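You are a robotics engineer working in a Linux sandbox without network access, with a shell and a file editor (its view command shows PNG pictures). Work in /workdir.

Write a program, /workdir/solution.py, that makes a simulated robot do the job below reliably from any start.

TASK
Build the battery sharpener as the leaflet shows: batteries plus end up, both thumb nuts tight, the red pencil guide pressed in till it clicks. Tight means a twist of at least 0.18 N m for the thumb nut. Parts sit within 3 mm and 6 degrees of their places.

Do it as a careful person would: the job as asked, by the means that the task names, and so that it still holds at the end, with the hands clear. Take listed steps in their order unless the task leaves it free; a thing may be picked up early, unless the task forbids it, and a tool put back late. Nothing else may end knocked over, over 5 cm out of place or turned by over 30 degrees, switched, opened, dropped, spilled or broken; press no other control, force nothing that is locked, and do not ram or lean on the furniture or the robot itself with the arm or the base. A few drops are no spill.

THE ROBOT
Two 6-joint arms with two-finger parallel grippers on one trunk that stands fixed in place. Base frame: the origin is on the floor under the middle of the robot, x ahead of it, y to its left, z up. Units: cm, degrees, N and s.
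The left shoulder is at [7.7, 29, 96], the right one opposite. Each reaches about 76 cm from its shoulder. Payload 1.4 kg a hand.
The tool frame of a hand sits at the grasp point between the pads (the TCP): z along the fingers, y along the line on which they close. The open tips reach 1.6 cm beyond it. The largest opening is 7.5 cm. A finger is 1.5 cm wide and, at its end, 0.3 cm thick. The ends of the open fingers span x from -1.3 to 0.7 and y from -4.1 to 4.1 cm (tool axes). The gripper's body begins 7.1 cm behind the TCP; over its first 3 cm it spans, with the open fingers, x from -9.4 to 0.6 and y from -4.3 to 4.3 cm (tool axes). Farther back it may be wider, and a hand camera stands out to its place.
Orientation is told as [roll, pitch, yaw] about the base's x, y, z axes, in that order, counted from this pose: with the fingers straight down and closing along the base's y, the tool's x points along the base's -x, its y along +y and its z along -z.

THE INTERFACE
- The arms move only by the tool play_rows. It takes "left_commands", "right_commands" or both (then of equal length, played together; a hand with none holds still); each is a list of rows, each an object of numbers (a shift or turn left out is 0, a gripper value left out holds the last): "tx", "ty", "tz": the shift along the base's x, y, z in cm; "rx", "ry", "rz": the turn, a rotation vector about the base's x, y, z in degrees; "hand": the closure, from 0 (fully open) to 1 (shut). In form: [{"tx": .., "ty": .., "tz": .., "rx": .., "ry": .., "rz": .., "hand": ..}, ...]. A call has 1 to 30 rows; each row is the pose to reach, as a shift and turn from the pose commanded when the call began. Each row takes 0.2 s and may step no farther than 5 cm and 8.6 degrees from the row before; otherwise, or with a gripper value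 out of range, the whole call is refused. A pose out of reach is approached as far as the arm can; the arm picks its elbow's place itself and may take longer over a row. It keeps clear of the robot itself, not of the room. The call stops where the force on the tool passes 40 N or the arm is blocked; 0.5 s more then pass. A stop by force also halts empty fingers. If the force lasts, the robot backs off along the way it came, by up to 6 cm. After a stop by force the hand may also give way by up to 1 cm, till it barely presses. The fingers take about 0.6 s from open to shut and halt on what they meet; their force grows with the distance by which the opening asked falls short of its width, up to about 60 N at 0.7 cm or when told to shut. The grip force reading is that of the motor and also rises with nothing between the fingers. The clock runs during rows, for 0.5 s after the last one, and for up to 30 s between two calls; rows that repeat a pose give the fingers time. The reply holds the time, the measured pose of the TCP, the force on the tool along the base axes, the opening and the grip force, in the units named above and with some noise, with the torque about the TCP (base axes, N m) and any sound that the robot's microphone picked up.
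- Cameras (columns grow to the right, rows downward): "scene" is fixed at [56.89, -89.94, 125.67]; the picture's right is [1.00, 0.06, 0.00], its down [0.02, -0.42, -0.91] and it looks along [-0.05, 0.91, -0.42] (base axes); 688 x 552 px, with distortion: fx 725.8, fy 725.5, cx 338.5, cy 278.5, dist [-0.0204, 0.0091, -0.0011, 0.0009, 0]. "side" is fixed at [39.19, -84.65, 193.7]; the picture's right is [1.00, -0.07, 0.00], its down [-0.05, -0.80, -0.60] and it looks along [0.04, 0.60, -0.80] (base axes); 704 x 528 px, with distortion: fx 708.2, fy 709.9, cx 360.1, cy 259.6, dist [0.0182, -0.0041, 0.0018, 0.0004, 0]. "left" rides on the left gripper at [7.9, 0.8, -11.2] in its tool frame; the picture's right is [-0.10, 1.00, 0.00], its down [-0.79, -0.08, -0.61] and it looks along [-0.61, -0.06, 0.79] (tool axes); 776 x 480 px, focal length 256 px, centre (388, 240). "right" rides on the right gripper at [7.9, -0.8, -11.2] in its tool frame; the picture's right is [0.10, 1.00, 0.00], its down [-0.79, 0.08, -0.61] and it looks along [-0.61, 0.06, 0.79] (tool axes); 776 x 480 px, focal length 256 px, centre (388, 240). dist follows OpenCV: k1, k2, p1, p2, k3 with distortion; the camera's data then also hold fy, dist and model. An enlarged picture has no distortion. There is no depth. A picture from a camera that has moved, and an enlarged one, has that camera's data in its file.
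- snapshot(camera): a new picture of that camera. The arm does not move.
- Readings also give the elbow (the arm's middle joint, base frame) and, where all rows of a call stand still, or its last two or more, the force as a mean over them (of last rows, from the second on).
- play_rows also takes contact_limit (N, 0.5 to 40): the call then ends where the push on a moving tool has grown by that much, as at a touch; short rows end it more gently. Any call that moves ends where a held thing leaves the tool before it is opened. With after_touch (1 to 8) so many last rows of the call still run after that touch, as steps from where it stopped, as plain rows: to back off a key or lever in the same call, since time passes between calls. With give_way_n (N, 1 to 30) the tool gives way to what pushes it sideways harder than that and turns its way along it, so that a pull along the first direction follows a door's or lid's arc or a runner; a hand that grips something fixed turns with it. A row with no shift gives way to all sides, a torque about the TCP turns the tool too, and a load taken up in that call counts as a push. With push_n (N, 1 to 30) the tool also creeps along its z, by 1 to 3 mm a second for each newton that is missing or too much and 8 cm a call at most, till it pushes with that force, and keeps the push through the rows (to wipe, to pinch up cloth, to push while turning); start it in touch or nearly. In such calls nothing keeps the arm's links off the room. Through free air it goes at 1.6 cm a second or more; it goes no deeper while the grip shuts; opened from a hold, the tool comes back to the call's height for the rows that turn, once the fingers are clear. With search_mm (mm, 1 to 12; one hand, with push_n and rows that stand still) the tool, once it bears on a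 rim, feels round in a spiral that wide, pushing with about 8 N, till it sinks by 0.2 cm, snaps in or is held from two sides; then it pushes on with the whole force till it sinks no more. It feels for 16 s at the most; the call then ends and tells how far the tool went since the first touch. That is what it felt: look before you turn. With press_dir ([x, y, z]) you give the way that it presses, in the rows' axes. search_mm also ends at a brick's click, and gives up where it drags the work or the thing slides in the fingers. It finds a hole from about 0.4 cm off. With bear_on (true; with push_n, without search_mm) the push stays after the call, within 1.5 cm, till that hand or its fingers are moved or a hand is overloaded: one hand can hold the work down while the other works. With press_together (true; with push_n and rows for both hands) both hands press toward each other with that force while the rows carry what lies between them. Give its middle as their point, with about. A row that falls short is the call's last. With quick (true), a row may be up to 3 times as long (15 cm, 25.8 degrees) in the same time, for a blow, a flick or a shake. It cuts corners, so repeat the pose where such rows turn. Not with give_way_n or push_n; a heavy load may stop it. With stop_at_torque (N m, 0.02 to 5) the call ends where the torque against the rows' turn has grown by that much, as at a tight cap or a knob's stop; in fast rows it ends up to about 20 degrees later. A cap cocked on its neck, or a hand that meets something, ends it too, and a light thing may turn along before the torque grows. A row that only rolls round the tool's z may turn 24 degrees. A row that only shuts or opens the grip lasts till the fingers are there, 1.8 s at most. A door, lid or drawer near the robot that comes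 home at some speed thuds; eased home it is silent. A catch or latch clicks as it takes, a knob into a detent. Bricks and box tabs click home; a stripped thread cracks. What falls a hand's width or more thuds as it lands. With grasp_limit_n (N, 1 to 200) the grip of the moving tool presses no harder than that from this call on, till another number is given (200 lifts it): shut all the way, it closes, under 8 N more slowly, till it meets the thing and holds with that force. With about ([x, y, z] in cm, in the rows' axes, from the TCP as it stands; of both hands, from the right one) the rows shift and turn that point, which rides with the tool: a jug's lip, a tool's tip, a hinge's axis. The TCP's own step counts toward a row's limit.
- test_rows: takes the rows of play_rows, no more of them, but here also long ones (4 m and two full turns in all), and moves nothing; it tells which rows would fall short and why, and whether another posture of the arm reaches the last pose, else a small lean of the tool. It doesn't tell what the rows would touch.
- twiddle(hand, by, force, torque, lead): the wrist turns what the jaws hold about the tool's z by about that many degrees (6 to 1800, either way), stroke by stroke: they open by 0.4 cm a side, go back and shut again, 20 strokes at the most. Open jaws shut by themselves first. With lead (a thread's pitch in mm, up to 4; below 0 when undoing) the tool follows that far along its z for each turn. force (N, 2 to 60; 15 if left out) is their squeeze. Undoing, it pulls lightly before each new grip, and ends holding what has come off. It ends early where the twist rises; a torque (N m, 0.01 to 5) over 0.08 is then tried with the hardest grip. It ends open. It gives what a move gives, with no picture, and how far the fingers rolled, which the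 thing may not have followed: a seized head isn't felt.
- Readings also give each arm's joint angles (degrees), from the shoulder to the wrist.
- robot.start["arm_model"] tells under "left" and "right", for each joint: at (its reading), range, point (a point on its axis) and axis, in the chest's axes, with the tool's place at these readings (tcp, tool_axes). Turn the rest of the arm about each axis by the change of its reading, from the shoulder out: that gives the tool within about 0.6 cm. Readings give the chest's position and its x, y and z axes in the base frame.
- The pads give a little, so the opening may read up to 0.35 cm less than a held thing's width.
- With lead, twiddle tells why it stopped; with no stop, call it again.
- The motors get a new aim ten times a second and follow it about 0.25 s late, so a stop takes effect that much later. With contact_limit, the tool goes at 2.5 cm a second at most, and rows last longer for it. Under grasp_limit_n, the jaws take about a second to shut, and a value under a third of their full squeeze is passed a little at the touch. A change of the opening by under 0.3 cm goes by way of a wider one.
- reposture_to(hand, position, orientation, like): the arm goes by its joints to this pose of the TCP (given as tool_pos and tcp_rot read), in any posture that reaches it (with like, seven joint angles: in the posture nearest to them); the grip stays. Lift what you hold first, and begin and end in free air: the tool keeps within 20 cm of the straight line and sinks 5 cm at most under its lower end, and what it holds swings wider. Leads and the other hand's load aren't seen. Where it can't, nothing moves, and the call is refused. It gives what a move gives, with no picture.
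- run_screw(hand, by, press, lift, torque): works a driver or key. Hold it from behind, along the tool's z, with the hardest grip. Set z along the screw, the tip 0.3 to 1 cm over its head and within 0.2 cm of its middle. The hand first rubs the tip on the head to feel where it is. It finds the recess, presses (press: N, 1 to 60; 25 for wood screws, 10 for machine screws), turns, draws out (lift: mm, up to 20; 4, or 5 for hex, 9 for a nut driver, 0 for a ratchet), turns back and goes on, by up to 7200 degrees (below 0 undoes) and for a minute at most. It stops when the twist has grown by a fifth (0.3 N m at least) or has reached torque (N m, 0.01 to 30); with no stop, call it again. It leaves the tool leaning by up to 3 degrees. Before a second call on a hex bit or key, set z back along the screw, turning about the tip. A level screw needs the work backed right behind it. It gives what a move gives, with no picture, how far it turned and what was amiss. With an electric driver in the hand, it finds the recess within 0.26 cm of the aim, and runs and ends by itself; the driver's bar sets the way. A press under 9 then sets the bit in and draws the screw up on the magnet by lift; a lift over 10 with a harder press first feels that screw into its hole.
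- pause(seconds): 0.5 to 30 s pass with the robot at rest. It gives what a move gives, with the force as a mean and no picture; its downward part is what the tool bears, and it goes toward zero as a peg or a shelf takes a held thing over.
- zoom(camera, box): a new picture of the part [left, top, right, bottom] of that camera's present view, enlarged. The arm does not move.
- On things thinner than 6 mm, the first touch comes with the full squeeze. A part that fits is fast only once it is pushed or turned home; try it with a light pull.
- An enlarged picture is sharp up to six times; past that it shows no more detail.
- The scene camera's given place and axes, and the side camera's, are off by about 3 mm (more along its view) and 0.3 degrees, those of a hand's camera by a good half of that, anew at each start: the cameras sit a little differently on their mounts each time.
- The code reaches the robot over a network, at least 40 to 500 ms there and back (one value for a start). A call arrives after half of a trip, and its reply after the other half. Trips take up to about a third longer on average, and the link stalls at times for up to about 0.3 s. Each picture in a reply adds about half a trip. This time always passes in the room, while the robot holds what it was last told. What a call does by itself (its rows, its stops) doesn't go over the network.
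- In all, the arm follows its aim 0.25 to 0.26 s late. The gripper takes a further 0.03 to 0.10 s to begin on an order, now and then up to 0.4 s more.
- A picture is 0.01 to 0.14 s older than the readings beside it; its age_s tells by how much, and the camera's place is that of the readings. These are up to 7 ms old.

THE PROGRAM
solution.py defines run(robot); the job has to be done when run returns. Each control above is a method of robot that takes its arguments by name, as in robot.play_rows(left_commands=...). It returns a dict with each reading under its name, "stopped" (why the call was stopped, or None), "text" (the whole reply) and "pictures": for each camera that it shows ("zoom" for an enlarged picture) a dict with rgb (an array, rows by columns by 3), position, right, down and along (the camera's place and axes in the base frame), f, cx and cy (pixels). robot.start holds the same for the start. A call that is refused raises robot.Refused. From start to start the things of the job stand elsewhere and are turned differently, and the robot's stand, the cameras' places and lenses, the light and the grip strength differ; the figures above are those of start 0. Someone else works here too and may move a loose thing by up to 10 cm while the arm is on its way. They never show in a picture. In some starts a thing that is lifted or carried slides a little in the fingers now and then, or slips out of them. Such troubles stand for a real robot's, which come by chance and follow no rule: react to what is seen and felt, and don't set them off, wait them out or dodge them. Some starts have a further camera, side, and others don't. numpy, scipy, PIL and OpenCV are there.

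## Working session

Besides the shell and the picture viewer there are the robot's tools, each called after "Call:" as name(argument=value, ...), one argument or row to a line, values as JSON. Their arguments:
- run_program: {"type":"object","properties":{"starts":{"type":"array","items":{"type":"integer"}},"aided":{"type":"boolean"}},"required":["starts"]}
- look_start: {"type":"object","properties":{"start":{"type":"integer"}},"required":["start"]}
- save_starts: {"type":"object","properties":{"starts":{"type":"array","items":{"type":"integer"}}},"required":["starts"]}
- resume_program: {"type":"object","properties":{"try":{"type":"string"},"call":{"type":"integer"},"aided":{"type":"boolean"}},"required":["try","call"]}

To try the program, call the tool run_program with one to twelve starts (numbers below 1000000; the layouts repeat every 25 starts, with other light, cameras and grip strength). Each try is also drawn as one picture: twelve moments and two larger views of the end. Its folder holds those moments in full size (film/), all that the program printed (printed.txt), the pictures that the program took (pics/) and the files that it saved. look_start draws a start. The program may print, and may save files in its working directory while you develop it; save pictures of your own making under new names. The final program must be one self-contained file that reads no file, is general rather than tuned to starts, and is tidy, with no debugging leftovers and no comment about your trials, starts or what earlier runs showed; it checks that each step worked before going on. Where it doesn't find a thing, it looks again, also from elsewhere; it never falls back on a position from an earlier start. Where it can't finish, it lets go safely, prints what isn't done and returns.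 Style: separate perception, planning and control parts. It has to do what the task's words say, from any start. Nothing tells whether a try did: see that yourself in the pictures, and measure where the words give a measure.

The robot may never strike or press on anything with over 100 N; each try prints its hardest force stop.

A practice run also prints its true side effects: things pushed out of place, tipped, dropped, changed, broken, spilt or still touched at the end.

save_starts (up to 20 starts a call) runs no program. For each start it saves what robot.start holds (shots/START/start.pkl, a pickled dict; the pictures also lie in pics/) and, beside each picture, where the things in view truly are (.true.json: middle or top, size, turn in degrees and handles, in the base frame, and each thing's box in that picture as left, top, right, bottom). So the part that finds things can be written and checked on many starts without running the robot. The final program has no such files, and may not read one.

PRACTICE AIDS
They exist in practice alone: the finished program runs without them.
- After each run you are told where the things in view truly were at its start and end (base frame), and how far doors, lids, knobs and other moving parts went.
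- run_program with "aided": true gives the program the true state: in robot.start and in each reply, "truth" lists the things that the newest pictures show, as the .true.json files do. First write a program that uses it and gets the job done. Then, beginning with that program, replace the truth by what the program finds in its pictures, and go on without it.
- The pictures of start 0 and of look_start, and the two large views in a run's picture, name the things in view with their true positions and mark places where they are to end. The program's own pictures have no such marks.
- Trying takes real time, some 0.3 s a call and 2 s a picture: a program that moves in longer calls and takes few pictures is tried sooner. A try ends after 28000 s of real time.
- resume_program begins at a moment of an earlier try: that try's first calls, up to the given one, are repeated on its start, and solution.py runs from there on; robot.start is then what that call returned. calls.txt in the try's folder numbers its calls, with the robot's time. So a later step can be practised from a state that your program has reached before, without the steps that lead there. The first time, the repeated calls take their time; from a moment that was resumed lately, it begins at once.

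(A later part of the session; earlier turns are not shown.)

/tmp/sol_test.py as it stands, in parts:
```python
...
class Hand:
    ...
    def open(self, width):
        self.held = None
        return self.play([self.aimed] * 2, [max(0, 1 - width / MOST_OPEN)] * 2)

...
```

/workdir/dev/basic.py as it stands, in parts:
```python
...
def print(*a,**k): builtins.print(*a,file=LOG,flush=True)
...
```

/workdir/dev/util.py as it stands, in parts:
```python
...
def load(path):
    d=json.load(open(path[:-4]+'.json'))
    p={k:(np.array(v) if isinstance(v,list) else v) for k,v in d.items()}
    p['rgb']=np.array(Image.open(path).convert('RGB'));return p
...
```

```bash
cd /workdir; cat src/f_plan.py
```

```text
from e_survey import *
# ======================================================================================
# Planning: clearances, routes, grasps and free spots
# ======================================================================================

SPARE = 0.35  # the gap that the gripper keeps from other things, unless a part is hemmed in


@functools.lru_cache(None)
def skin(kind):
    """Points on the edges of a shape's boxes and on the walls of its tubes."""
    points = []
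    for solid in SHAPES[kind].solids:
        if isinstance(solid, Box):
            for a, b in itertools.combinations(bounds(solid), 2):
                if np.count_nonzero(a != b) == 1:
                    points.append(np.linspace(a, b, 2 + int(np.linalg.norm(a - b) / 0.5)))
        else:
            angles = np.linspace(0, 2 * np.pi, max(6, int(solid.radius * 14)), endpoint=False)
            for z in np.linspace(solid.z0, solid.z1, 2 + int((solid.z1 - solid.z0) / 0.7)):
                points.append(ring_points(solid.radius, angles, z) + (solid.x, solid.y, 0))
    return np.vstack(points)


class Load:
    """Convex pieces that move with the tool."""

    def __init__(self, pieces):
        self.pieces = [(piece.faces, piece.corners.min(0), piece.corners.max(0)) for piece in pieces]
        self.corners = np.vstack([piece.corners for piece in pieces])
        self.low, self.high = self.corners.min(0), self.corners.max(0)

    @classmethod
    @functools.lru_cache(8)
    def of(cls, opening, held=None):
        """The gripper, with a body given in the tool's frame."""
        carried = [hull_of(solid).at(held.pose) for solid in held.shape.solids] if held else []
        return cls(finger_pieces(opening) + PALM + carried)


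class Room:
    """Things to keep clear of, on a table of the given height."""

    FAR = 3.0

    def __init__(self, bodies, table=-np.inf):
        self.table = table
        self.points = np.vstack([body.pose(skin(body.kind)) for body in bodies])
        solids = [(body.pose, solid) for body in bodies for solid in body.shape.solids]
        self.axes = np.array([pose.R for pose, _ in solids])
        self.middles = np.array([pose((s.x, s.y, (s.z0 + s.z1) / 2)) for pose, s in solids])
        self.halves = np.array([(*half_sizes(s), (s.z1 - s.z0) / 2) for _, s in solids])
        self.round = np.array([isinstance(s, Tube) for _, s in solids])
        self.spans = np.linalg.norm(self.halves, axis=1)

    @classmethod
    def of(cls, world, without=()):
        return cls(world.bodies(without), world.table)

    def distances(self, points, within=FAR):
        """From each point to the nearest solid."""
        low, high = points.min(0), points.max(0)
        near = np.linalg.norm(self.middles - np.clip(self.middles, low, high), axis=1) < self.spans + within
        if not near.any():
            return np.full(len(points), within)
        local = np.abs((points - self.middles[near, None]) @ self.axes[near])
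        tubes = self.round[near]
        local[tubes, :, 0], local[tubes, :, 1] = np.hypot(local[tubes, :, 0], local[tubes, :, 1]), 0
        out = local - self.halves[near, None]
        gaps = np.linalg.norm(np.maximum(out, 0), axis=2) + np.minimum(out.max(2), 0)
        return np.minimum(gaps.min(0), within)

    def clearance(self, tool, load):
        corners = tool(load.corners)
        least = min(corners[:, 2].min() - self.table, self.distances(corners).min())
        points = (self.points - tool.p) @ tool.R
        points = points[((points > load.low - least) & (points < load.high + least)).all(1)]
        for faces, low, high in load.pieces:
            near = points[((points > low - least) & (points < high + least)).all(1)]
            if len(near):
                least = min(least, (near @ faces[:, :3].T + faces[:, 3]).max(1).min())
        return least

    def arm_clearance(self, chain, joints):
        elbow, wrist, bend = chain.forward(joints)[1][2:5]
        centres = np.vstack([np.linspace(elbow, wrist, 5)[1:], bend])
        return (np.minimum(self.distances(centres, 9.0), centres[:, 2] - self.table) - (4, 4, 4, 5.5, 5.5)).min()


def stance_of(chain, tool):
    """A tool pose as bearing, reach, height, yaw off the bearing, tilt and roll."""
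    yaw, pitch, roll = Rotation.from_matrix(tool.R @ FINGERS_DOWN).as_euler("ZYX", degrees=True)
    out = tool.p - chain.foot
    return np.array([heading(out), np.hypot(*out[:2]), tool.p[2], wrap(yaw - heading(out)), -pitch, roll])


def pose_of(chain, stance):
    bearing, reach, height, yaw, tilt, roll = stance
    axes = Rotation.from_euler("ZYX", [bearing + yaw, -tilt, roll], degrees=True).as_matrix()
    return Pose(np.r_[(chain.foot + reach * direction(bearing))[:2], height], axes @ FINGERS_DOWN)


def stance_gap(a, b):
    """Roughly the farthest that a part of the gripper goes between two stances."""
    d = b - a
    return np.linalg.norm([np.radians(d[0]) * max(a[1], b[1]), d[1], d[2], 0.25 * (d[3] + d[0]), 0.25 * d[4]])


def plan_route(chain, room, load, start, goal):
    """Stances that lead from start to goal clear of the room, or None."""
    a, b = stance_of(chain, start), stance_of(chain, goal)
    ends = [(s, 0.7 * room.clearance(pose, load) - 0.1, chain.joints_for(pose)[1]) for s, pose in ((a, start), (b, goal))]
    least_margin = min(3.0, ends[0][2] - 0.5, ends[1][2] - 0.5)

    def free(route, widening):
        """Whether the route keeps a gap that widens at this rate away from its two ends."""
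        stances = np.vstack([np.linspace(first, last, 2 + int(stance_gap(first, last) / 1.2))
                             for first, last in zip(route, route[1:])])
        for stance in [*stances[-2::-4], *stances]:
            tool = pose_of(chain, stance)
            joints, margin = chain.joints_for(tool)
            need = min(2.0, *[spare + widening * stance_gap(end, stance) for end, spare, _ in ends])
            if margin < least_margin or room.clearance(tool, load) < need or room.arm_clearance(chain, joints) < min(need, 0.5):
                return False
        return True

    def above(stance, height):
        """The stance raised, and drawn in as far as the arm needs."""
        raised = np.r_[stance[:2], max(height, stance[2]), stance[3:]]
        while raised[1] > 30 and chain.joints_for(pose_of(chain, raised))[1] < least_margin + 1:
            raised[1] -= 0.5
        return raised

    def ways(first, last):
        """Straight, over ever higher arches, and evenly by the joints."""
        yield [first, last]
        for height in max(first[2], last[2]) + np.arange(0, 28, 3):
            yield [first, above(first, height), above(last, height), last]
        postures = np.linspace(*(chain.joints_for(pose_of(chain, stance))[0] for stance in (first, last)), 9)[1:-1]
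        yield [first, *(stance_of(chain, chain.true_pose(chain.forward(joints)[0])) for joints in postures), last]

    def arch(first, last, widening):
        return next((route for route in ways(first, last) if free(route, widening)), None)

    def climb(path, chance):
        """The path with a further step out of a narrow place."""
        steps = path[-1] + (0, -1, 2, 0, 0, 0) + chance.normal(size=(12, 6)) * (2.5, 2, 1.5, 8, 4, 0)
        steps = sorted(steps, key=lambda s: -room.clearance(pose_of(chain, s), load) - 0.1 * s[2])
        return path + list(itertools.islice((step for step in steps if free([path[-1], step], 0.06)), 1))

    route = arch(a, b, 0.2)
    chance = np.random.default_rng(0)
    for _ in range(0 if route else 4):
        out, back = [a], [b]
        for _ in range(7):
            middle = arch(out[-1], back[-1], 0.08)
            if middle:
                return out[:-1] + middle + back[-2::-1]
            out, back = climb(out, chance), climb(back, chance)
    return route


@functools.lru_cache(None)
def grasp_on(kind, axis, yaw, tilt):
    """The tool's pose in a part's frame that has the axis in the middle of the pads' touching piece.

    A hand that leans far out grips higher, to keep its camera off the table, and with its fingertips, for reach.
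    """
    grip, axes = GRIPS[kind], tool_pose((0, 0, 0), yaw, tilt).R
    tips, case = ((piece.corners @ axes[2]).min() for piece in (FINGERS[0][1], CAMERA_CASE))
    height = np.clip(0.7 - case, grip.floor - tips, grip.top - 0.65 - tips)
    pad = PAD[(PAD[:, 2] > 0.2) | (tilt < 55)] @ axes.T
    return Pose(np.r_[axis - pad[pad[:, 2] + height < grip.top, :2].mean(0), height], axes)


def grip_width(kind, grasp):
    """How wide a part is between the fingers; one that has fallen may be gripped by its two ends, or by its teeth."""
    if abs(grasp.R[2, 1]) > 0.7:
        return Body(kind, Pose()).height
    return 2 * (GEAR_RADII[kind] if kind in GEAR_RADII and grasp((0, 0, 0.9))[2] < 0.95 else GRIPS[kind].radius)


def open_width(kind, gap=0.9):
    return min(MOST_OPEN, 2 * (GRIPS[kind].radius + gap))


def approach_height(kind):
    """How far above its grasp the fingertips are clear of the gripped piece."""
    grip = GRIPS[kind]
    tops = [s.z1 for s in SHAPES[kind].solids if np.hypot(s.x - grip.axes[0][0], s.y - grip.axes[0][1]) < 1]
    return max(tops) - grip.floor + 1.5


def lift_height(kind):
    """How far a thing is lifted straight up; the motor's pinion stands in a hole."""
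    return 3.0 if kind == "motor" else 1.5


def strain(chain, room, load, tool, heights, least=SPARE):
    """How awkward it is to move the tool through these heights above a pose; infinite where it can't."""
    joints, margin = min((chain.joints_for(tool.lifted(height)) for height in (min(heights), max(heights))), key=lambda j: j[1])
    if margin < 2.5:
        return np.inf
    gap = room.arm_clearance(chain, joints)
    for height in heights:
        gap = min(gap, room.clearance(tool.lifted(height), load))
        if gap < least:
            return np.inf
    headroom = chain.joints_for(tool.lifted(max(heights) + 5))[1] > 2.5
    return 4 * max(0, 1.0 - gap) ** 2 + (max(0, 14 - margin) / 6) ** 2 + (stance_of(chain, tool)[3] / 70) ** 2 + (not headroom)


TILTS = (-29, -22, -15, -8, 0, 7, 14, 21, 28, 35, 42, 49, 53, 56, 59, 63, 67, 70, 74)
YAWS = range(-180, 180, 10)
EASY_ELBOW = np.radians(32)  # bent by this much, the arm has 2 cm of reach to spare
RELAY_COST = 3.0  # of setting a thing down and taking it up anew
# A transfer: which hand takes a thing how (in the thing's frame), and where the thing ends.
Transfer = namedtuple("Transfer", "cost hand grasp goal drop")
NO_TRANSFER = Transfer(np.inf, None, None, None, 0)


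def seen_share(hand, tool, points, bodies):
    """How many of the points the hand's camera sees past the bodies."""
    view = hand.view_from(tool)
    return np.mean(view.shows(*view.project(points), 15) & ~hidden_from(view.pose.p, points, bodies))


def unseen_share(world, hand, tool, thing, pose=None):
    points = (pose or thing.pose)(skin(thing.kind))
    return 1 - seen_share(hand, tool, points[::1 + len(points) // 40], world.bodies(world.group(thing)))


def shunned(hand, tool):
    """A cost for coming near the poses at which the hand has had a setback."""
    return sum(4 * np.exp(-np.sum((tool.twist_to(bad) / (4, 4, 15, 0.3, 0.3, 0.3)) ** 2)) for bad in hand.bad_poses)


def grasp_costs(world, hand, thing, pose, step=None, least=SPARE):
    """For each (axis, tilt, yaw) of a grasp, what it costs at this pose, with the drop it leaves.

    With a step, the pose is the step's seat; else the thing is taken up or set down there.
    """
    kind, group = thing.kind, world.group(thing)
    room, others = Room.of(world, group), world.bodies(group)
    own = Room([body.at(thing.pose.inverse() @ body.pose) for body in group])
    load = Load.of(open_width(kind, 0.5 if step or least < SPARE else 0.9))
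    top = max(step.gates[0] + 1.5 if step else 0, approach_height(kind))
    drops = DROPS.get(kind, [0]) if step and step.seat[:2] != POST else [0]
    landmarks = world.frame[0].pose(skin(world.frame[0].kind))
    landmarks = landmarks[landmarks[:, 2] > world.frame[0].pose.p[2] + world.frame[0].shape.solids[0].z1 - 0.1][::5]
    costs = {}
    for axis in GRIPS[kind].axes:
        watched = pose(ring_points(GRIPS[kind].radius, np.arange(6.0), step.gates[-1] if step else 0.5) + (*axis, 0))
        for tilt, yaw in itertools.product(TILTS, YAWS):
            if abs(wrap(pose.yaw + yaw - heading(pose.p - hand.chain.foot))) > 105:
                continue
            grasp = grasp_on(kind, axis, yaw, tilt)
            tool = pose @ grasp
            if hand.chain.joints_for(tool)[1] < 2.5 or own.clearance(grasp, load) < 0.12:
                continue
            drop = next((d for d in drops[:-1] if room.clearance(tool.lifted(d), load) > 0.45), drops[-1])
            cost = strain(hand.chain, room, load, tool, np.linspace(drop, top, 2 + int(top / 2.5)), least) + drop
            if cost == np.inf:
                continue
            cost += 3 * (1 - seen_share(hand, tool, watched, others)) + shunned(hand, tool)
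            cost += (WEIGHTS.get(kind, 0) * (direction(yaw)[:2] @ axis) / 12) ** 2  # its weight would swivel it in the grip
            if step:
                high = step.gates[0] + 0.5
                cost += 60 * max(0, 0.15 - seen_share(hand, tool.lifted(high), landmarks, [thing.at(pose.lifted(high))]))
            costs[axis, tilt, yaw] = cost, drop
    return costs


def best_transfer(hand, thing, picks, places, goal, fussy):
    """The cheapest pairing of a pick and a place; a round thing may be turned between them."""
    best = Transfer(np.inf, hand, None, None, 0)
    for (axis, tilt, yaw), (pick_cost, _) in picks.items():
        for place_yaw in [yaw] if thing.kind in TURNED_PARTS else YAWS:
            place_cost, drop = places.get((axis, tilt, place_yaw), (np.inf, 0))
            cost = pick_cost + place_cost + ((tilt - 10) / (15 if fussy else 40)) ** 2
            if cost < best.cost:
                best = Transfer(cost, hand, grasp_on(thing.kind, axis, yaw, tilt), goal @ upright((0, 0, 0), place_yaw - yaw), drop)
    return best


def free_spots(world, thing, yaws, cost_of):
    """Upright poses of the thing with room round them, the cheapest first and no two alike."""
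    room, own = Room.of(world, world.group(thing)), Room([thing.at(Pose())])
    outline_points = skin(thing.kind)
    outline_points = outline_points[outline_points[:, 2] < 4.0]
    outline_points = outline_points[::1 + len(outline_points) // 120]
    on_table = np.array([body.pose.p for body in world.standing if body is not thing])
    poses = [upright((x, y, world.table), yaw) for x in np.arange(25, 62, 1.5) for y in np.arange(-42, 43, 1.5) for yaw in yaws]
    taken = []
    for pose in sorted(poses, key=cost_of):
        if any(np.linalg.norm(pose.p - other.p) < 5 and abs(wrap(pose.yaw - other.yaw)) < 15 for other in taken):
            continue
        points = pose(outline_points)
        if own.distances(pose.inverse()(on_table)).min() > 2 and world.edge_room(points) > 4 and room.distances(points).min() > 2:
< truncated lines 300-307 >
...nd in hands}
    if not any(picks.values()):
        return NO_TRANSFER, True
    places = {hand: grasp_costs(world, hand, thing, seat, step) for hand in hands}
    best = min((best_transfer(hand, thing, picks[hand], places[hand], seat, True) for hand in hands), key=lambda t: t.cost)
    fitter = min(hands, key=lambda hand: min([cost + ((key[1] - 10) / 15) ** 2 for key, (cost, _) in places[hand].items()],
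                                             default=np.inf) + 0.02 * np.linalg.norm(hand.chain.foot - thing.pose.p))
    ideal = best_transfer(fitter, thing, dict.fromkeys(places[fitter], (0, 0)), places[fitter], seat, True)
    if best.cost < ideal.cost + RELAY_COST or thing not in world.standing:
        return best, True

    def handiness(pose):
        reach = np.linalg.norm((pose((*GRIPS[thing.kind].axes[0], 0)) - fitter.chain.foot)[:2])
        return abs(reach - 41) + 0.3 * np.linalg.norm(pose.p - thing.pose.p) + 0.05 * abs(wrap(pose.yaw - seat.yaw))

    yaws = seat.yaw + np.array([0, 25, -25, 50, -50]) if thing.kind in TURNED_PARTS else [0]
    best_cost, direct = best.cost, True
    for spot in itertools.islice(free_spots(world, thing, yaws, handiness), 8):
        there = {hand: grasp_costs(world, hand, thing, spot) for hand in hands}
        first = min((best_transfer(hand, thing, picks[hand], there[hand], spot, False) for hand in hands), key=lambda t: t.cost)
        second = min(best_transfer(hand, thing, there[hand], places[hand], seat, True).cost for hand in hands)
        if 0.3 * first.cost + second + RELAY_COST - 1 < best_cost:
            best, best_cost, direct = first, 0.3 * first.cost + second + RELAY_COST - 1, False
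            if second < ideal.cost + 1 and first.cost < 5:
                break
    return best, direct


def fallen_grasps(world, hands, thing, pose, ways):
    """Cost, hand and grasp for each feasible way (yaw off the thing's heading, tilt) to take up a fallen thing at this pose."""
    kind, room, own, found = thing.kind, Room.of(world, [thing]), Room([thing.at(pose)]), []
    foot = min(solid.z0 for solid in thing.shape.solids if solid.radius > GRIPS[kind].radius - 0.1)
    bands = [0.35] if kind in GEAR_RADII else [GRIPS[kind].top - 0.6, foot + 0.6]
    for yaw, tilt in ways:
        tool = tool_pose((0, 0, 0), heading(pose.R[:, 2]) + yaw, tilt)
        by_ends = abs(tool.R[:, 1] @ pose.R[:, 2]) > 0.7
        for hand, height in itertools.product(hands, [thing.height / 2] if by_ends else bands):
            at = tool.shifted(pose(UP * height) - tool((0, 0, 0.9)))
            at = at.lifted(max(0, world.table + 0.3 - at(FINGERS[0][1].corners)[:, 2].min()))
            load = Load.of(min(MOST_OPEN, grip_width(kind, pose.inverse() @ at) + 1.2))
            cost = strain(hand.chain, room, load, at, np.linspace(0, approach_height(kind), 3), 0.2)
            if cost < np.inf and own.clearance(at, load) > 0.3:
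                cost += shunned(hand, at) + 3 * unseen_share(world, hand, at, thing, pose) + by_ends
                found.append((cost, hand, pose.inverse() @ at))
    return found


def cheapest_placing(world, thing, picks, spots, aim, play):
    """The cheapest transfer by one of the picks to one of the (cost, spot)s, with the thing's lean within play of the aim."""
    kind, room, options = thing.kind, Room.of(world, [thing]), []
    for (cost, hand, grasp), tilt in itertools.product(picks, range(-45, 75, 5)):
        axes = tool_pose((0, 0, 0), 0, tilt).R @ grasp.R.T
        off = abs(round(Pose(R=axes).lean) - aim)
        if off <= play:
            pose = upright((0, 0, 0), -heading(axes[:, 2]) if aim else 0) @ on_spot(kind, axes)
            options.append((cost + off / 8 + abs(tilt - 15) / 50, hand, grasp, pose))
    best = NO_TRANSFER
    for least, hand, grasp, pose in sorted(options, key=lambda option: option[0])[:60]:
        load = Load.of(min(MOST_OPEN, grip_width(kind, grasp) + 1))
        for cost, spot in spots:
            if least + cost + 0.5 < best.cost:
                tool = spot @ pose @ grasp
                cost += least + strain(hand.chain, room, load, tool, np.linspace(0, approach_height(kind), 3), 0.25)
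                if cost < best.cost and room.distances((spot @ pose)(skin(kind))).min() > 2:
                    best = min(best, Transfer(cost + shunned(hand, tool), hand, grasp, spot @ pose, 0), key=lambda t: t.cost)
    return best


def plan_righting(world, hands, thing):
    """A transfer that stands a fallen thing up or, failing that, lays it on its side where that is easy; or None."""
    kind, lean = thing.kind, round(thing.pose.lean)
    yaws = range(0, 360, {90: 90, 180: 20}.get(lean, 180))
    picks = fallen_grasps(world, hands, thing, thing.pose, itertools.product(yaws, range(-35, 60, 5)))
    near = free_spots(world, thing, [0], lambda spot: np.linalg.norm(spot.p - thing.pose.p))
    spots = [(0.05 * np.linalg.norm(spot.p - thing.pose.p), upright(spot.p, yaw))
             for spot in itertools.islice(near, 30 if picks else 0) for yaw in range(0, 360, 30)]
    best = cheapest_placing(world, thing, picks, spots, 0, ROCKS_BACK[kind])
    if best.cost > 4 * RELAY_COST:
        on_side = [rest for rest in rests_of(kind) if rest.lean < 170][-1]

        def next_cost(spot):
            grasps = fallen_grasps(world, hands, thing, spot @ on_side, [(0, -30), (180, 50)])
            return 2 * RELAY_COST + min((cost for cost, _, _ in grasps), default=np.inf)

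        handy = sorted(((cost + next_cost(spot), spot) for cost, spot in spots), key=lambda pair: pair[0])
        relay = cheapest_placing(world, thing, picks, handy[:40], round(on_side.lean), 5 * (lean > 170))
        best = min(best, relay, key=lambda t: t.cost)
    return best if best.hand else None


def plan_clearing(world, hands, thing):
    """The part that stands nearest to a thing, if any is in its way, and a transfer of it to a spot farther off."""
    room = Room([thing])
    gaps = {other: room.distances(other.pose(skin(other.kind)), 8).min() for other in world.standing
            if other is not thing and other.kind in STEP_OF and not other.fallen}
    for other in sorted((other for other in gaps if gaps[other] < 8), key=gaps.get):
        picks = {hand: grasp_costs(world, hand, other, other.pose) for hand in hands}
        spots = free_spots(world, other, [other.pose.yaw], lambda spot: np.linalg.norm(spot.p - other.pose.p))
        for spot in itertools.islice((spot for spot in spots if room.distances(spot(skin(other.kind)), 11).min() > 10), 5):
            move = min((best_transfer(hand, other, picks[hand], picks[hand] and grasp_costs(world, hand, other, spot), spot, False)
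                        for hand in hands), key=lambda t: t.cost)
            if move.cost < 12:
                return other, move
    return None, None


def base_awkwardness(hands, pose):
    """How badly the base stands for the arms, above all for the nearer one."""
    near, far = np.sort([[np.linalg.norm(pose((*xy, 0))[:2] - hand.chain.foot[:2]) for xy in (DRIVE_PIN, *RODS)]
                         for hand in hands], axis=0)
    return (np.sum(np.maximum(0, abs(near - 40) - 6) ** 2) / 20 + np.sum(np.maximum(0, far - 48) ** 2) / 90
            + (wrap(pose.yaw + 90) / 20) ** 2)


def motor_trouble(world, hands, pose):
    """How hard the motor would be to fit with the base at this pose; it can't be set down on its way."""
    step, costs = STEP_OF["motor"], [50]
    then, seat = world.foreseen(pose, STEPS[:STEPS.index(step)]), pose @ Pose(step.seat)
    for motor, hand in itertools.product(world.loose("motor"), hands):
        picks = {key: (0, 0) for key in grasp_costs(then, hand, motor, motor.pose)}
        costs.append(best_transfer(hand, motor, picks, picks and grasp_costs(then, hand, motor, seat, step), seat, True).cost)
    return max(0, min(costs) - 9)


def plan_base_move(world, hands, gain):
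    """A transfer of the base to a place that is handier by this much, or None."""
    base, picks = world.base, {}
    best, bar = None, base_awkwardness(hands, base.pose) + motor_trouble(world, hands, base.pose) - gain

    def cost_of(pose):
        brink = max(0, 9 - world.edge_room(pose(bounds(base.shape.solids[0]))))
        return base_awkwardness(hands, pose) + 0.05 * np.linalg.norm(pose.p - base.pose.p) + 0.1 * brink ** 2

    for spot in itertools.islice(free_spots(world, base, np.arange(-120, -55, 10), cost_of), 12 if bar > 0 else 0):
        if cost_of(spot) > bar:
            break
        cost = cost_of(spot) + motor_trouble(world, hands, spot)
        if cost < bar:
            picks = picks or {hand: grasp_costs(world, hand, base, base.pose) for hand in hands}
            move = min((best_transfer(hand, base, picks[hand], grasp_costs(world, hand, base, spot), spot, False)
                        for hand in hands), key=lambda t: t.cost)
            if move.cost < 12:
                best, bar = move, cost
    return best


def plan_regrasp(world, hands, thing):
    """A hand and its grasp for a thing that is to stay where it is."""
    costs = {hand: grasp_costs(world, hand, thing, thing.pose) for hand in hands}
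    return min((best_transfer(hand, thing, costs[hand], costs[hand], thing.pose, True) for hand in hands),
               key=lambda t: t.cost + 0.1 * np.linalg.norm(t.hand.pose.p - thing.pose.p))


def plan_opening(world, thing, grasp):
    """How wide the fingers are opened to take a thing by this grasp."""
    room, width = Room.of(world, world.group(thing)), grip_width(thing.kind, grasp)
    widths = [min(MOST_OPEN, width + play) for play in ((1.2,) if thing.fallen else (1.8, 1.4, 1.0))]
    return next((one for one in widths if room.clearance(thing.pose @ grasp, Load.of(one)) >= SPARE), widths[-1])


def plan_vantage(world, hand, thing, tool):
    """The tool's pose nearest to this one from which the hand's camera sees a thing well."""
    room, load, ahead = Room.of(world), Load.of(hand.opening), direction(yaw_and_tilt(tool)[0])
    poses = [tool.shifted(ahead * far + UP * high) for far in (0, 3, 6, 9) for high in (0, 3, 6)]
    poses = [tool] + [pose for pose in poses[1:] if strain(hand.chain, room, load, pose, [0], 1.0) < np.inf]
    return min(poses, key=lambda pose: max(0.3, unseen_share(world, hand, pose, thing)) + 0.02 * np.linalg.norm(pose.p - tool.p))


def plan_views(world, hand, marks, count, heights, taken):
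    """Tool poses at these heights over the table that show the marks between them, in postures unlike those taken."""
    chain, room, load = hand.chain, Room.of(world), Load.of(hand.opening)
    big = [body for body in world.bodies() if body.corners[:, 2].max() > world.table + 7]

    def shown_from(tool):
        view = hand.view_from(tool)
        screens = [piece.at(tool, 0.5) for piece in finger_pieces(hand.opening) + PALM[:2]]
        return (view.shows(*view.project(marks), 35) & (np.linalg.norm(marks - view.pose.p, axis=1) < heights[1] + 28)
                & ~hidden_from(view.pose.p, marks, big, screens))

    def posture(tool):
        return chain.joints_for(tool)[0] * (1, 1, 1, 1, 1, 0.3)

    middle, options = heading(marks.mean(0) - chain.foot), {}
    for stance in np.random.default_rng(len(taken)).uniform((middle - 75, 20, world.table + heights[0], -55, -10, 0),
                                                            (middle + 75, 60, world.table + heights[1], 55, 40, 0), (600, 6)):
        tool = pose_of(chain, stance)
        joints, margin = chain.joints_for(tool)
        over_table = world.edge_room(tool.p[None]) > (-12 if heights[0] > 25 else -2)
        if margin > 9 and over_table and tool.p[0] > 20 and -0.3 < tool.p[1] / chain.foot[1] < 1.6:
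            shown = shown_from(tool)
            if shown.mean() > 0.15 and room.clearance(tool.lifted(-1), load) >= Room.FAR and room.arm_clearance(chain, joints) > 2:
                options[tool] = posture(tool), shown
    postures, times, chosen = [posture(tool) for tool in taken], sum(shown_from(tool) for tool in taken), []
    for _ in range(min(count, len(options))):
        chosen.append(max(options, key=lambda tool: (options[tool][1] / (1 + times) ** 2).sum()
                          * np.linalg.norm(postures - options[tool][0], axis=1).min() ** (0.5 if heights[0] > 25 else 2)))
        postures, times = postures + [options[chosen[-1]][0]], times + options[chosen[-1]][1]
    return sorted(chosen, key=lambda tool: -tool.p[1] / chain.foot[1])


def plan_rocking(world, hand, thing, pivot, most):
    """By how many degrees, up to most, the hand can rock both ways about the upright line through the pivot."""
    room, load = Room.of(world, [thing]), Load.of(hand.opening)
    for degrees in np.linspace(0, most, 7)[1:]:
        for sign in (1, -1):
            tool = hand.pose.moved(np.radians([0, 0, 0, 0, 0, sign * degrees]), pivot)
            if strain(hand.chain, room, load, tool, [0, -0.5], 0.15) == np.inf:
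                return degrees - most / 6
    return most


def plan_strokes(world, hand, nut):
    """The tilt, and the first and last yaw, of the longest clockwise stroke on a nut."""
    room, load = Room.of(world, [nut]), Load.of(open_width(nut.kind))
    yaws = round(heading(nut.pose.p - hand.chain.foot)) + np.arange(80, -81, -10)
    strokes = []
    for tilt in TILTS[TILTS.index(0):]:
        tools = [upright(nut.pose.p) @ grasp_on(nut.kind, (0, 0), yaw, tilt) for yaw in yaws]
        free = [margin > 7 and joints[2] > EASY_ELBOW and room.clearance(tool, load) > 0.4
                and room.clearance(tool.lifted(0.6), load) > 0.8
                for tool, (joints, margin) in zip(tools, map(hand.chain.joints_for, tools))]
        runs = [[yaw for yaw, _ in run] for clear, run in itertools.groupby(zip(yaws, free), lambda pair: pair[1]) if clear]
        strokes += [(tilt, run[0], run[-1]) for run in runs]
    return max(strokes, key=lambda stroke: stroke[1] - stroke[2] - 1.5 * abs(stroke[0] - 7), default=(0, 0, 0))


def nut_hand(world, hands, nut):
    """The hand that has the longer and more upright stroke on a nut, or is there already."""
    def merit(hand):
        tilt, first, last = plan_strokes(world, hand, nut)
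        return min(first - last, 130) - 2 * abs(tilt - 7) - 0.5 * np.linalg.norm(hand.pose.p - nut.pose.p)

    return max(hands, key=merit)


def plan_press(world, hands, thing):
    """A hand, and its pose relative to an upright thing, with the shut fingertips on the middle of its top."""
    room, load, options = Room.of(world, [thing]), Load.of(0.0), []
    for hand, yaw, tilt in itertools.product(hands, YAWS, (0, 7, 14, 21, 28, 35)):
        tips = tool_pose((0, 0, 0), yaw, tilt)
        tips = tips.shifted(UP * thing.height - tips((0, 0, 1.65)))
        cost = strain(hand.chain, room, load, upright(thing.pose.p) @ tips, [-0.5, 3]) + ((tilt - 7) / 10) ** 2
        options.append((cost + 0.03 * np.linalg.norm(hand.pose.p - thing.pose.p), hand, tips))
    return min(options, key=lambda option: option[0])[1:]
```

```bash
cd /workdir; cat src/g_hand.py src/e_chain.py
```

```text
from f_plan import *
# ======================================================================================
# Control: one hand with its camera
# ======================================================================================

GENTLE = 20  # N; joint friction alone reads up to about 15


class Setback(Exception):
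    """A move didn't work out; the suspect, if any, may not be where it was thought to be."""

    def __init__(self, reason, suspect=None):
        super().__init__(reason)
        self.suspect = suspect


class Hand:
    """Poses given to and told by a hand are true ones; read and aim are in the robot's own reckoning."""

    def __init__(self, robot, side, world):
        self.robot, self.side, self.world, self.chain = robot, side, world, Chain(robot.start, side)
        self.clicks, self.bad_poses = 0, []
        self.note(robot.start)
        self.aim, self.closure, self.held, self.hang = self.read, 0.0, None, 0.0
        self.lens = robot.start["pictures"][side]
        self.mount = self.told_mount = self.read.inverse() @ camera_pose(self.lens)

    def note(self, reply):
        side = self.side
        turned = Rotation.from_euler("xyz", reply[f"{side}_tcp_rot"], degrees=True).as_matrix()
        self.read = Pose(reply[f"{side}_tool_pos"], turned @ FINGERS_DOWN)
        self.force = np.array(reply.get(f"{side}_mean force", reply[f"{side}_ft_force"]))
        self.torque, self.opening = np.array(reply[f"{side}_torque"]), reply[f"{side}_grip_width"]
        self.stopped, self.heard = reply.get("stopped"), str(reply.get("heard") or "")
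        self.clicks += "snap" in self.heard or "click" in self.heard

    @property
    def pose(self):
        return self.chain.true_pose(self.read)

    @property
    def aimed(self):
        return self.chain.true_pose(self.aim)

    @property
    def pressing(self):
        """How far the hand is kept above where it would hang free; a cm is some 10 N."""
        return max(0.0, self.pose.p[2] - self.aimed.p[2] - self.hang)

    @property
    def slipped(self):
        return self.held is not None and self.opening < 0.5 * grip_width(self.held.kind, self.held.pose.inverse())

    def play(self, poses, closures=None, **options):
        """Goes through the poses, a row for each; tells whether it got to the end."""
        readings = [self.chain.reading_for(pose) for pose in poses]
        closures = [self.closure] * len(poses) if closures is None else closures
        for first in range(0, len(readings), 30):
            rows = []
            for reading, closure in zip(readings[first:first + 30], closures[first:]):
                twist = self.aim.twist_to(reading)
                rows.append(dict(zip(("tx", "ty", "tz", "rx", "ry", "rz", "hand"),
                                     map(float, (*twist[:3], *np.degrees(twist[3:]), closure)))))
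            try:
                self.note(self.robot.play_rows(**{f"{self.side}_commands": rows}, **options))
            except self.robot.Refused as refusal:
                raise Setback(f"a move was refused ({refusal})") from refusal
            self.closure = rows[-1]["hand"]
            self.aim = self.aim_after([self.aim, *readings[first:first + 30]])
            trace(self, poses[first + len(rows) - 1], len(rows), options)  # dev
            if self.slipped:
                raise Setback(f"the {self.held.kind} slipped out of the hand")
            if self.stopped:
                return False
        return True

    def aim_after(self, readings):
        """The pose that stays commanded after a call that was to pass through these readings."""
        if not self.stopped:
            return readings[-1]
        if "line" not in self.stopped:
            return self.read
        passed = [a.moved(a.twist_to(b) * share) for a, b in zip(readings, readings[1:]) for share in np.linspace(0, 1, 9)]
        return min(passed, key=lambda pose: np.linalg.norm(pose.twist_to(self.read) * (1, 1, 1, 5, 5, 5)))

    def line(self, start, goal, step):
        twist = start.twist_to(goal)
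        count = 1 + int(max(np.linalg.norm(twist[:3]) / step, np.degrees(np.linalg.norm(twist[3:])) / min(6, 4 * step)))
        return [start.moved(twist * (i + 1) / count) for i in range(count)]

    def move(self, goal, step=1.5, rest=0, **options):
        return self.play(self.line(self.aimed, goal, step) + [goal] * rest, **options)

    def settle(self, goal):
        """Comes to the goal in a dwindling spiral, which leaves friction and play evenly spread."""
        spiral = [goal.shifted(radius * direction(120 * i)) for i, radius in enumerate(np.linspace(0.35, 0.04, 9))]
        self.play(self.line(self.aimed, spiral[0], 1.0) + spiral[1:] + [goal] * 2)
        self.hang = self.pose.p[2] - self.aimed.p[2]

    def swing(self, pivot, degrees, sink=0.0, step=7.0, **options):
        """Turns the tool about the upright line through the pivot."""
        twist = np.r_[0, 0, -sink, 0, 0, np.radians(degrees)]
        arc = [self.aimed.moved(twist * share, pivot) for share in np.linspace(0, 1, 2 + int(abs(degrees) / step))[1:]]
        return self.play(arc + arc[-1:] * 2, **options)

    def reach(self, goal, **options):
        """Moves slowly to the goal, and makes up for the way that it falls short."""
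        if self.move(goal, step=0.5, rest=1, **options) and np.linalg.norm(goal.p - self.pose.p) > 0.12:
            self.move(self.aimed.shifted(0.8 * (goal.p - self.pose.p)), rest=1, **options)

    def sink(self, start, depth, rows, sway=0.17, rock=0.0, pivot=None, lead=(), **options):
        """Goes down from start, swaying in ever new directions and rocking by so many degrees about the pivot."""
        poses = list(lead)
        for row in range(1, rows + 1):
            fade = min(1, (rows - row) / 3)
            shift = sway * fade * np.sin(1.2 * row) * direction(23 * row) - UP * depth * min(1, row / (rows - 3))
            poses.append(start.moved(np.r_[shift, UP * np.radians(rock) * fade * np.sin(0.7 * row)], pivot))
        return self.play(poses, **options)

    def follow(self, route):
        poses = []
        for first, last in zip(route, route[1:]):
            gap = stance_gap(first, last)
            if gap > 0.01:
                count = 1 + int(max(gap / 2.2, (abs(last - first)[[0, 3, 4, 5]]).sum() / 7))
                poses += [pose_of(self.chain, stance) for stance in np.linspace(first, last, count + 1)[1:]]
                poses.append(poses[-1])
        return self.play(poses)

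    def travel(self, goal, thing=None):
        """Goes to the goal clear of everything, with the thing that it holds."""
        room = Room.of(self.world, self.world.group(thing) if thing else ())
        route = plan_route(self.chain, room, Load.of(self.opening, self.held), self.aimed, goal)
        if route is None:
            self.bad_poses.append(goal)
            raise Setback("there is no clear way")
        if not self.follow(route):
            raise Setback(f"the arm stopped on its way ({self.stopped})")
        if not thing and np.linalg.norm(self.aim.twist_to(self.read) * (1, 1, 1, 20, 20, 20)) > 0.5:
            self.aim = self.read
            self.move(goal)

    def park(self):
        """Goes high up to its own side; where it finds no clear way, it first rises straight."""
        goal = tool_pose((29, 1.3 * self.chain.foot[1], self.world.table + 31), -0.5 * self.chain.foot[1], 20)
        for tries_left in range(4, -1, -1):
            try:
                return self.travel(goal) if np.linalg.norm(self.pose.p - goal.p) > 2 else None
            except Setback:
                if not tries_left:
                    raise
                self.move(self.pose.shifted(3 * UP - 0.5 * direction(heading(self.pose.p - self.chain.foot))), contact_limit=GENTLE)

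    def open(self, width):
        self.held = None
        return self.play([self.aimed] * 2, [max(0, 1 - width / MOST_OPEN)] * 2)

    def let_go(self, rise):
        self.open(self.opening + 1.12)
        self.move(self.aimed.lifted(rise), step=0.8)

    def shut(self, force):
        return self.play([self.aimed] * 3, [1.0] * 3, grasp_limit_n=force)

    def spans(self, thing):
        """Whether the shut fingers stand as far apart as they do on this thing."""
        return abs(self.opening + 0.15 - grip_width(thing.kind, thing.pose.inverse() @ self.pose)) < 0.4

    def view_from(self, tool):
        """The camera's geometry with the tool at this pose."""
        return View.of(self.lens, tool @ self.mount)

    def screens(self):
        return [piece.at(self.pose, 0.08) for piece in finger_pieces(self.opening) + PALM[:2]]

    def look(self, points=None):
        """A picture, enlarged round the points if any are given."""
        if points is None:
            picture = self.robot.snapshot(camera=self.side)["pictures"][self.side]
        else:
            box = zoom_box(self.view_from(self.pose), points)
            picture = self.robot.zoom(camera=self.side, box=box)["pictures"]["zoom"]
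        self.read = camera_pose(picture) @ self.told_mount.inverse()
        return View.of(picture, self.pose @ self.mount, self.screens())

    def find_mount(self):
        """Measures how the camera sits on the gripper, if the fingers are plain to see."""
        view = self.look(self.pose(list(itertools.product((-2.5, 1), (-5, 5), (-1, 2.2)))))
        mount, quality = fit_mount(View(view.rgb, view.focal, view.centre, self.told_mount), self.opening)
        log("mount", self.side, quality, self.told_mount.twist_to(mount) * [1, 1, 1, 57, 57, 57])  # dev
        if quality > 0.7:
            self.mount = mount


def zoom_box(view, points):
    """The part of a view, of its own proportions, that holds the points."""
    pixels = np.clip(view.project(points)[0], 0, view.size)
    low, high = pixels.min(0), pixels.max(0)
    size = view.size * np.clip(1.08 * ((high - low) / view.size).max(), 1 / 6, 1)
    corner = np.clip((low + high - size) / 2, 0, view.size - size)
    return [int(value) for value in (*corner, *(corner + size))]


class Scout:
    """Looks the table over with all cameras."""

    HIGH, LOW = (31, 35), (9, 18)  # the hand's heights over the table: above everything, and as at work

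    def __init__(self, robot, world, hands):
        self.robot, self.world, self.hands = robot, world, hands
        self.cameras = {name: View.of(picture) for name, picture in robot.start["pictures"].items() if name in ("scene", "side")}

    def bulk(self, without=None):
        return [piece for hand in self.hands if hand is not without for piece in hand.chain.bulk(hand.read, hand.opening)]

    def fixed_shots(self):
        return [Shot(View.of(self.robot.snapshot(camera=name)["pictures"][name], camera.pose, self.bulk()))
                for name, camera in self.cameras.items()]

    def fixed_zooms(self, points):
        for name, camera in self.cameras.items():
            yield View.of(self.robot.zoom(camera=name, box=zoom_box(camera, points))["pictures"]["zoom"], camera.pose, self.bulk())

    def views_from_afar(self, body, points):
        """Enlarged views of a body and the points from the fixed cameras, each posed so that it shows the body where it is."""
        for view in self.fixed_zooms(np.vstack([body.corners, points])):
            seen = sight([view], [body], [], (0.6, 0.6, 0.6, 0.01, 0.01, 0.01), 1.5)
            log("afar", seen.quality, seen.count, body.pose.twist_to(seen.pose) * [1, 1, 1, 57, 57, 57], show("afar", view, [body.at(seen.pose)]))  # dev
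            if seen.quality > 0.55 and seen.count > 100:
                view.place(body.pose @ seen.pose.inverse() @ view.pose)
                yield view

    def hand_shot(self, hand):
        view = hand.look()
        view.screens += self.bulk(hand)
        return Shot(view, hand)

    def tour(self, shots, hand, marks, count, heights):
        """Yields shots of the marks from new places, and parks the hand."""
        taken = [hand.chain.true_pose(shot.read) for shot in shots if shot.hand is hand]
        for tool in plan_views(self.world, hand, marks, count, heights, taken):
            try:
                hand.travel(tool)
            except Setback:
                continue
            hand.settle(tool)
            if hand.mount is hand.told_mount:
                hand.find_mount()
            yield self.hand_shot(hand)
        hand.park()

    def table_marks(self, middle, radius):
        points = cells_at(self.world.table + 1)[::8, ::8].reshape(-1, 3)
        near = points[np.linalg.norm((points - middle)[:, :2], axis=1) < radius]
        on_top = beyond(self.world.table_edges, near) < 2
        return near[on_top] if on_top.any() else near

    def take_in(self, shots, shot):
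        shots.append(shot)
        shot.find_bearings(self.world)
        adjust(self.world, shots, [hand.chain for hand in self.hands])
        shot.measure(self.world, 0.5)
        adjust(self.world, shots, [hand.chain for hand in self.hands])
        log("shot", shot.hand.side, len(shot.sightings), shot.told.twist_to(shot.view.pose) * [1, 1, 1, 57, 57, 57], show("shot", shot.view, [b for b in self.world.things if b.shape.edges]))  # dev

    def take_stock(self, shots):
        """Finds the table and all things on it anew."""
        world, views = self.world, [shot.view for shot in shots]
        world.table_edges, world.things = find_table(views, world.table), []
        world.find_missing(views)
        for radius in (1.5, 0.6):
            for shot in shots:
                shot.measure(world, radius)
            adjust(world, shots, [hand.chain for hand in self.hands])
        log("stock", world.missing, SCORES[-18:], show("stock", shots[0].view, [b for b in self.world.things if b.shape.edges]))  # dev

    def survey(self):
        """Finds the things, and measures on them how the hands differ from their readings."""
        world = self.world
        for hand in self.hands:
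            hand.park()
            hand.find_mount()
        shots = self.fixed_shots()
        self.take_stock(shots)
        for hand in self.hands:
            self.take_in(shots, self.hand_shot(hand))
        for _ in range(3):
            middle = np.median([thing.pose.p for thing in world.things] or [(50, 0, 0)], axis=0)
            for hand in self.hands:
                for shot in self.tour(shots, hand, self.table_marks(middle, 42), 2, self.HIGH):
                    self.take_in(shots, shot)
            self.take_stock(shots)
            if not world.missing:
                break
        if {"base", "hood", "leaflet"} & set(world.missing):
            raise Setback(f"can't find the {', '.join(world.missing)}")
        for hand in self.hands:
            marks = np.array([thing.pose(UP * (thing.height + 0.1)) for thing in world.things if thing.kind in GRIPS])
            for shot in self.tour(shots, hand, marks, 5, self.LOW):
                self.take_in(shots, shot)
        self.cameras = {name: shot.view for name, shot in zip(self.cameras, shots)}
        log("WORLD", world.table, [(t.kind, *map(float, t.pose.p[:2].round(1)), round(t.pose.yaw)) for t in world.things])  # dev

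    def inspect(self, shots, thing):
        """Looks closely at a thing that may have fallen over; tells whether it is there at all."""
        around = thing.middle + 4.5 * np.r_[np.eye(3), -np.eye(3)]
        hand = min(self.hands, key=lambda hand: np.linalg.norm(hand.chain.foot - thing.middle))
        close = [Shot(view) for view in self.fixed_zooms(around)]
        for _ in self.tour(shots, hand, thing.corners[thing.corners[:, 2] > thing.middle[2]], 3, self.LOW):
            close.append(Shot(hand.look(around), hand))
        keep("inspect", self.world, [shot.view for shot in shots], [shot.view for shot in close], thing)  # dev
        shots += close
        there = self.world.find_rest([shot.view for shot in close], thing)
        log("inspect", thing.kind, thing.pose.lean, thing.middle, [show("inspect", shot.view, [thing], self.world.things) for shot in close])  # dev
        return there

    def look_again(self, suspect=None):
        """Makes sure of where everything stands, above all the suspect; what isn't found is sought from further places."""
        world = self.world
        for hand in sorted(self.hands, key=lambda hand: hand.pose.p[2]):
            hand.park()
        shots = self.fixed_shots() + [self.hand_shot(hand) for hand in self.hands]
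        lost, inspected = [suspect] if suspect else [], []
        for radius in (13, 25, 45):
            middle, radius = (lost[0].pose.p, radius) if lost else (world.base.pose.p, 45)
            hands = sorted(self.hands, key=lambda hand: np.linalg.norm(hand.chain.foot - middle))[:1 if radius < 20 else 2]
            for hand in hands if lost or world.missing else []:
                shots += self.tour(shots, hand, self.table_marks(middle, radius), 2, self.HIGH)
            world.find_missing([shot.view for shot in shots])
            before = {thing: thing.pose for thing in world.things}
            lost = world.find_moved([shot.view for shot in shots], suspect)
            for thing in world.standing:
                doubtful = thing.fallen or (thing is suspect and thing.kind in FALLEN)
                if doubtful and thing not in lost + inspected:
                    if self.inspect(shots, thing):
                        inspected.append(thing)
                    else:
                        world.stand(thing, before[thing])
                        lost.append(thing)
            if not lost and not world.missing:
                break
        for radius in (1.5, 0.6):
            for shot in shots:
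                shot.measure(world, radius)
            adjust(world, shots, [])
        log("AGAIN", [t.kind for t in lost], world.missing, [show("again", shot.view, [b for b in self.world.things if b.shape.edges]) for shot in shots[:4]])  # dev
from d_detect import *
# ======================================================================================
# Arm model: kinematics, and the error between the readings and the true hand
# ======================================================================================


class Chain:
    """One arm. Joints: swing, shoulder, elbow (0 is straight), wrist pitch, wrist bend, roll."""

    # Spread of the error terms: joint zeros, sag under weight, arm's foot, tool's seat.
    ERROR_SPREAD = np.r_[np.radians([2, 3, 4, 4, 3, 3]), np.radians([0.3, 0.5, 0.7, 0.5]),
                         [1.0] * 3, np.radians([1.0] * 3), [0.4] * 3, np.radians([0.5, 0.5, 1.5])]
    USUAL_ERRORS = ERROR_SPREAD * np.r_[[0] * 6, 0.2, -0.5, 1.3, -1.1, [0] * 12]

    def __init__(self, start, side):
        model = start["arm_model"][side]
        real = [i for i, axis in enumerate(model["axis"]) if any(axis)]
        chest = Pose(start["chest position"], proper(np.transpose(start["chest axes"])))
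        points = chest(np.array(model["point"])[real])
        axes = np.array(model["axis"])[real] @ chest.R.T
        tool = chest @ Pose(model["tcp"], proper(np.transpose(model["tool_axes"])))
        wrist = points[4] + axes[4] * ((points[3] - points[4]) @ axes[4])
        self.foot = np.r_[points[0, :2], points[1, 2]]
        self.links = np.linalg.norm(np.diff([self.foot, *points[1:4], wrist], axis=0), axis=1)
        self.tip = tool.R.T @ (tool.p - wrist)
        self.errors = self.USUAL_ERRORS.copy()
        joints = self.solve(tool)[0]
        signs = np.sign((self.forward(joints)[2] * axes).sum(1))
        travel = np.array(model["range"])[real] - np.array(model["at"])[real, None]
        self.limits = np.sort(joints[:, None] + signs[:, None] * np.radians(travel), axis=1)
        self.limits[2, 0] = 0.0

    def forward(self, joints):
        """Tool pose, with a point on each joint's axis and the axes."""
        swing, bend, roll = joints[0], joints[4], joints[5]
        out = np.array([np.cos(swing), np.sin(swing), 0.0])
        across = np.array([-out[1], out[0], 0.0])
        pitches = np.r_[np.pi / 2, np.cumsum(joints[1:4])]
        steps = self.links[:, None] * (np.outer(np.sin(pitches), out) + np.outer(np.cos(pitches), UP))
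        points = self.foot + np.cumsum(steps, axis=0)
        bent = turn(UP * swing) @ turn([0, pitches[3], 0]) @ turn([bend, 0, 0])
        R = bent @ turn(UP * roll)
        return (Pose(points[3] + R @ self.tip, R), np.vstack([self.foot, points, points[3]]),
                np.array([UP, across, across, across, bent[:, 0], bent[:, 2]]))

    def solve(self, tool):
        """Joints for a tool pose, and by how much the pose lies beyond the stretched arm."""
        offset, upper, fore, wrist = self.links
        x, y, z = tool.p - tool.R @ self.tip - self.foot
        swing = np.arctan2(y, x)
        M = turn(-UP * swing) @ tool.R
        pitch = np.arctan2(M[0, 2], M[2, 2]) % (2 * np.pi)
        out, up = np.hypot(x, y) - offset - wrist * np.sin(pitch), z - wrist * np.cos(pitch)
        span = np.hypot(out, up)
        elbow = np.arccos(np.clip((span ** 2 - upper ** 2 - fore ** 2) / (2 * upper * fore), -1, 1))
        shoulder = np.arctan2(out, up) - np.arctan2(fore * np.sin(elbow), upper + fore * np.cos(elbow))
        joints = [swing, shoulder, elbow, pitch - shoulder - elbow,
                  np.arcsin(np.clip(-M[1, 2], -1, 1)), np.arctan2(M[1, 0], M[1, 1])]
        return np.array(joints), span - upper - fore

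    def joint_error(self, joints, errors):
        levers = np.sin(np.cumsum(joints[1:4]))
        loads = np.cumsum((levers * [7.0, 4.5, 1.0])[::-1])[::-1]
        sag = np.r_[0, errors[6:10] * np.r_[loads - [7.0, 4.0, 0.0], np.sin(joints[4])], 0]
        return errors[:6] + sag

    def mounts(self, errors):
        return Pose().moved(errors[10:16], self.foot), Pose().moved(errors[16:22])

    def true_pose(self, read, errors=None):
        """Where the tool truly is when it reads so."""
        errors = self.errors if errors is None else errors
        joints = self.solve(read)[0]
        foot, seat = self.mounts(errors)
        rest = self.forward(joints)[0].inverse() @ read
        return foot @ self.forward(joints + self.joint_error(joints, errors))[0] @ rest @ seat

    def joints_for(self, tool):
        """Joint readings that put the tool truly there, and their margin to the limits (degrees)."""
        foot, seat = self.mounts(self.errors)
        true, excess = self.solve(foot.inverse() @ tool @ seat.inverse())
        joints = true - self.joint_error(true - self.joint_error(true, self.errors), self.errors)
        margins = np.degrees(np.minimum(joints - self.limits[:, 0], self.limits[:, 1] - joints))
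        margins[2] = 0.5 * min(margins[2], np.degrees(true[2]))
        return joints, (margins.min() if excess < 0 else min(margins.min(), -excess))

    def reading_for(self, tool):
        return self.forward(self.joints_for(tool)[0])[0]

    def bulk(self, read, opening):
        """Convex pieces that surely hold the arm and its gripper."""
        points, cube = self.forward(self.solve(read)[0])[1], block(*[(-3.8, 3.8)] * 3).corners
        links = [Convex(np.vstack([a + cube, b + cube])) for a, b in zip(points[:4], points[1:5])]
        return links + [piece.at(self.true_pose(read), 1.0) for piece in finger_pieces(opening) + PALM]
```

```bash
cd /workdir; grep -a "WORLD" runs/026_start18/log.txt | head -2; ls shots/18 shots/18/pics 2>/dev/null; python3 - <<'E'
import json,glob,pickle,numpy as np
for st in range(20):
    try:
        s=pickle.load(open(f'shots/{st}/start.pkl','rb'))
    except Exception as e: print(st,e);continue
    fs=glob.glob(f'shots/{st}/pics/*.true.json')
    T={}
    for f in fs:
        d=json.load(open(f))
        L=d if isinstance(d,list) else d.get('things',d)
        for t in (L if isinstance(L,list) else L.values()):
            T[t.get('name')]=t
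    if st==18: print(list(T.items())[:2])
    print(st,np.round(s['chest position'],1),[(k,np.round(v.get('middle',v.get('top')),1).tolist()) for k,v in T.items() if k and 'nut' in k])
E
```

```text
[ 460 c57] WORLD 73.99 [('hood', 75.7, 1.8, -56), ('base', 50.9, 11.3, -37), ('leaflet', 68.2, 22.9, -42), ("leaflet's foot", 68.2, 22.9, -42), ('motor block', 22.1, 44.0, 67), ('motor', 22.1, 44.0, 67), ('battery', 63.3, -6.3, 0), ('battery', 48.0, -1.4, 0), ('pencil guide', 18.1, 28.8, 0), ('thumb nut', 76.5, -15.5, 0), ('thumb nut', 68.6, -9.4, 0), ('idler gear', 18.4, 21.7, 0), ('gear deck', 36.6, 41.0, -48), ('drive gear', 23.9, 17.9, 0), ('shavings cup', 50.2, -10.1, 0), ('ring gear', 62.6, -20.1, 0), ('cutter head', 37.9, -4.3, 0), ('spacer', 33.0, 23.8, 0), ('spacer', 43.0, 26.8, 0), ('spacer', 24.3, 35.7, 0)]
shots/18:
pics
start.pkl

shots/18/pics:
000_left.json
000_left.png
000_left.true.json
000_right.json
000_right.png
000_right.true.json
000_scene.json
000_scene.png
000_scene.true.json
000_side.json
000_side.png
000_side.true.jsonTraceback (most recent call last):
  File "<stdin>", line 14, in <module>
    return _wrapfunc(a, 'round', decimals=decimals, out=out)
    return _wrapit(obj, method, *args, **kwds)
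    result = getattr(arr, method)(*args, **kwds)
TypeError: unsupported operand type(s) for *: 'NoneType' and 'float'
```

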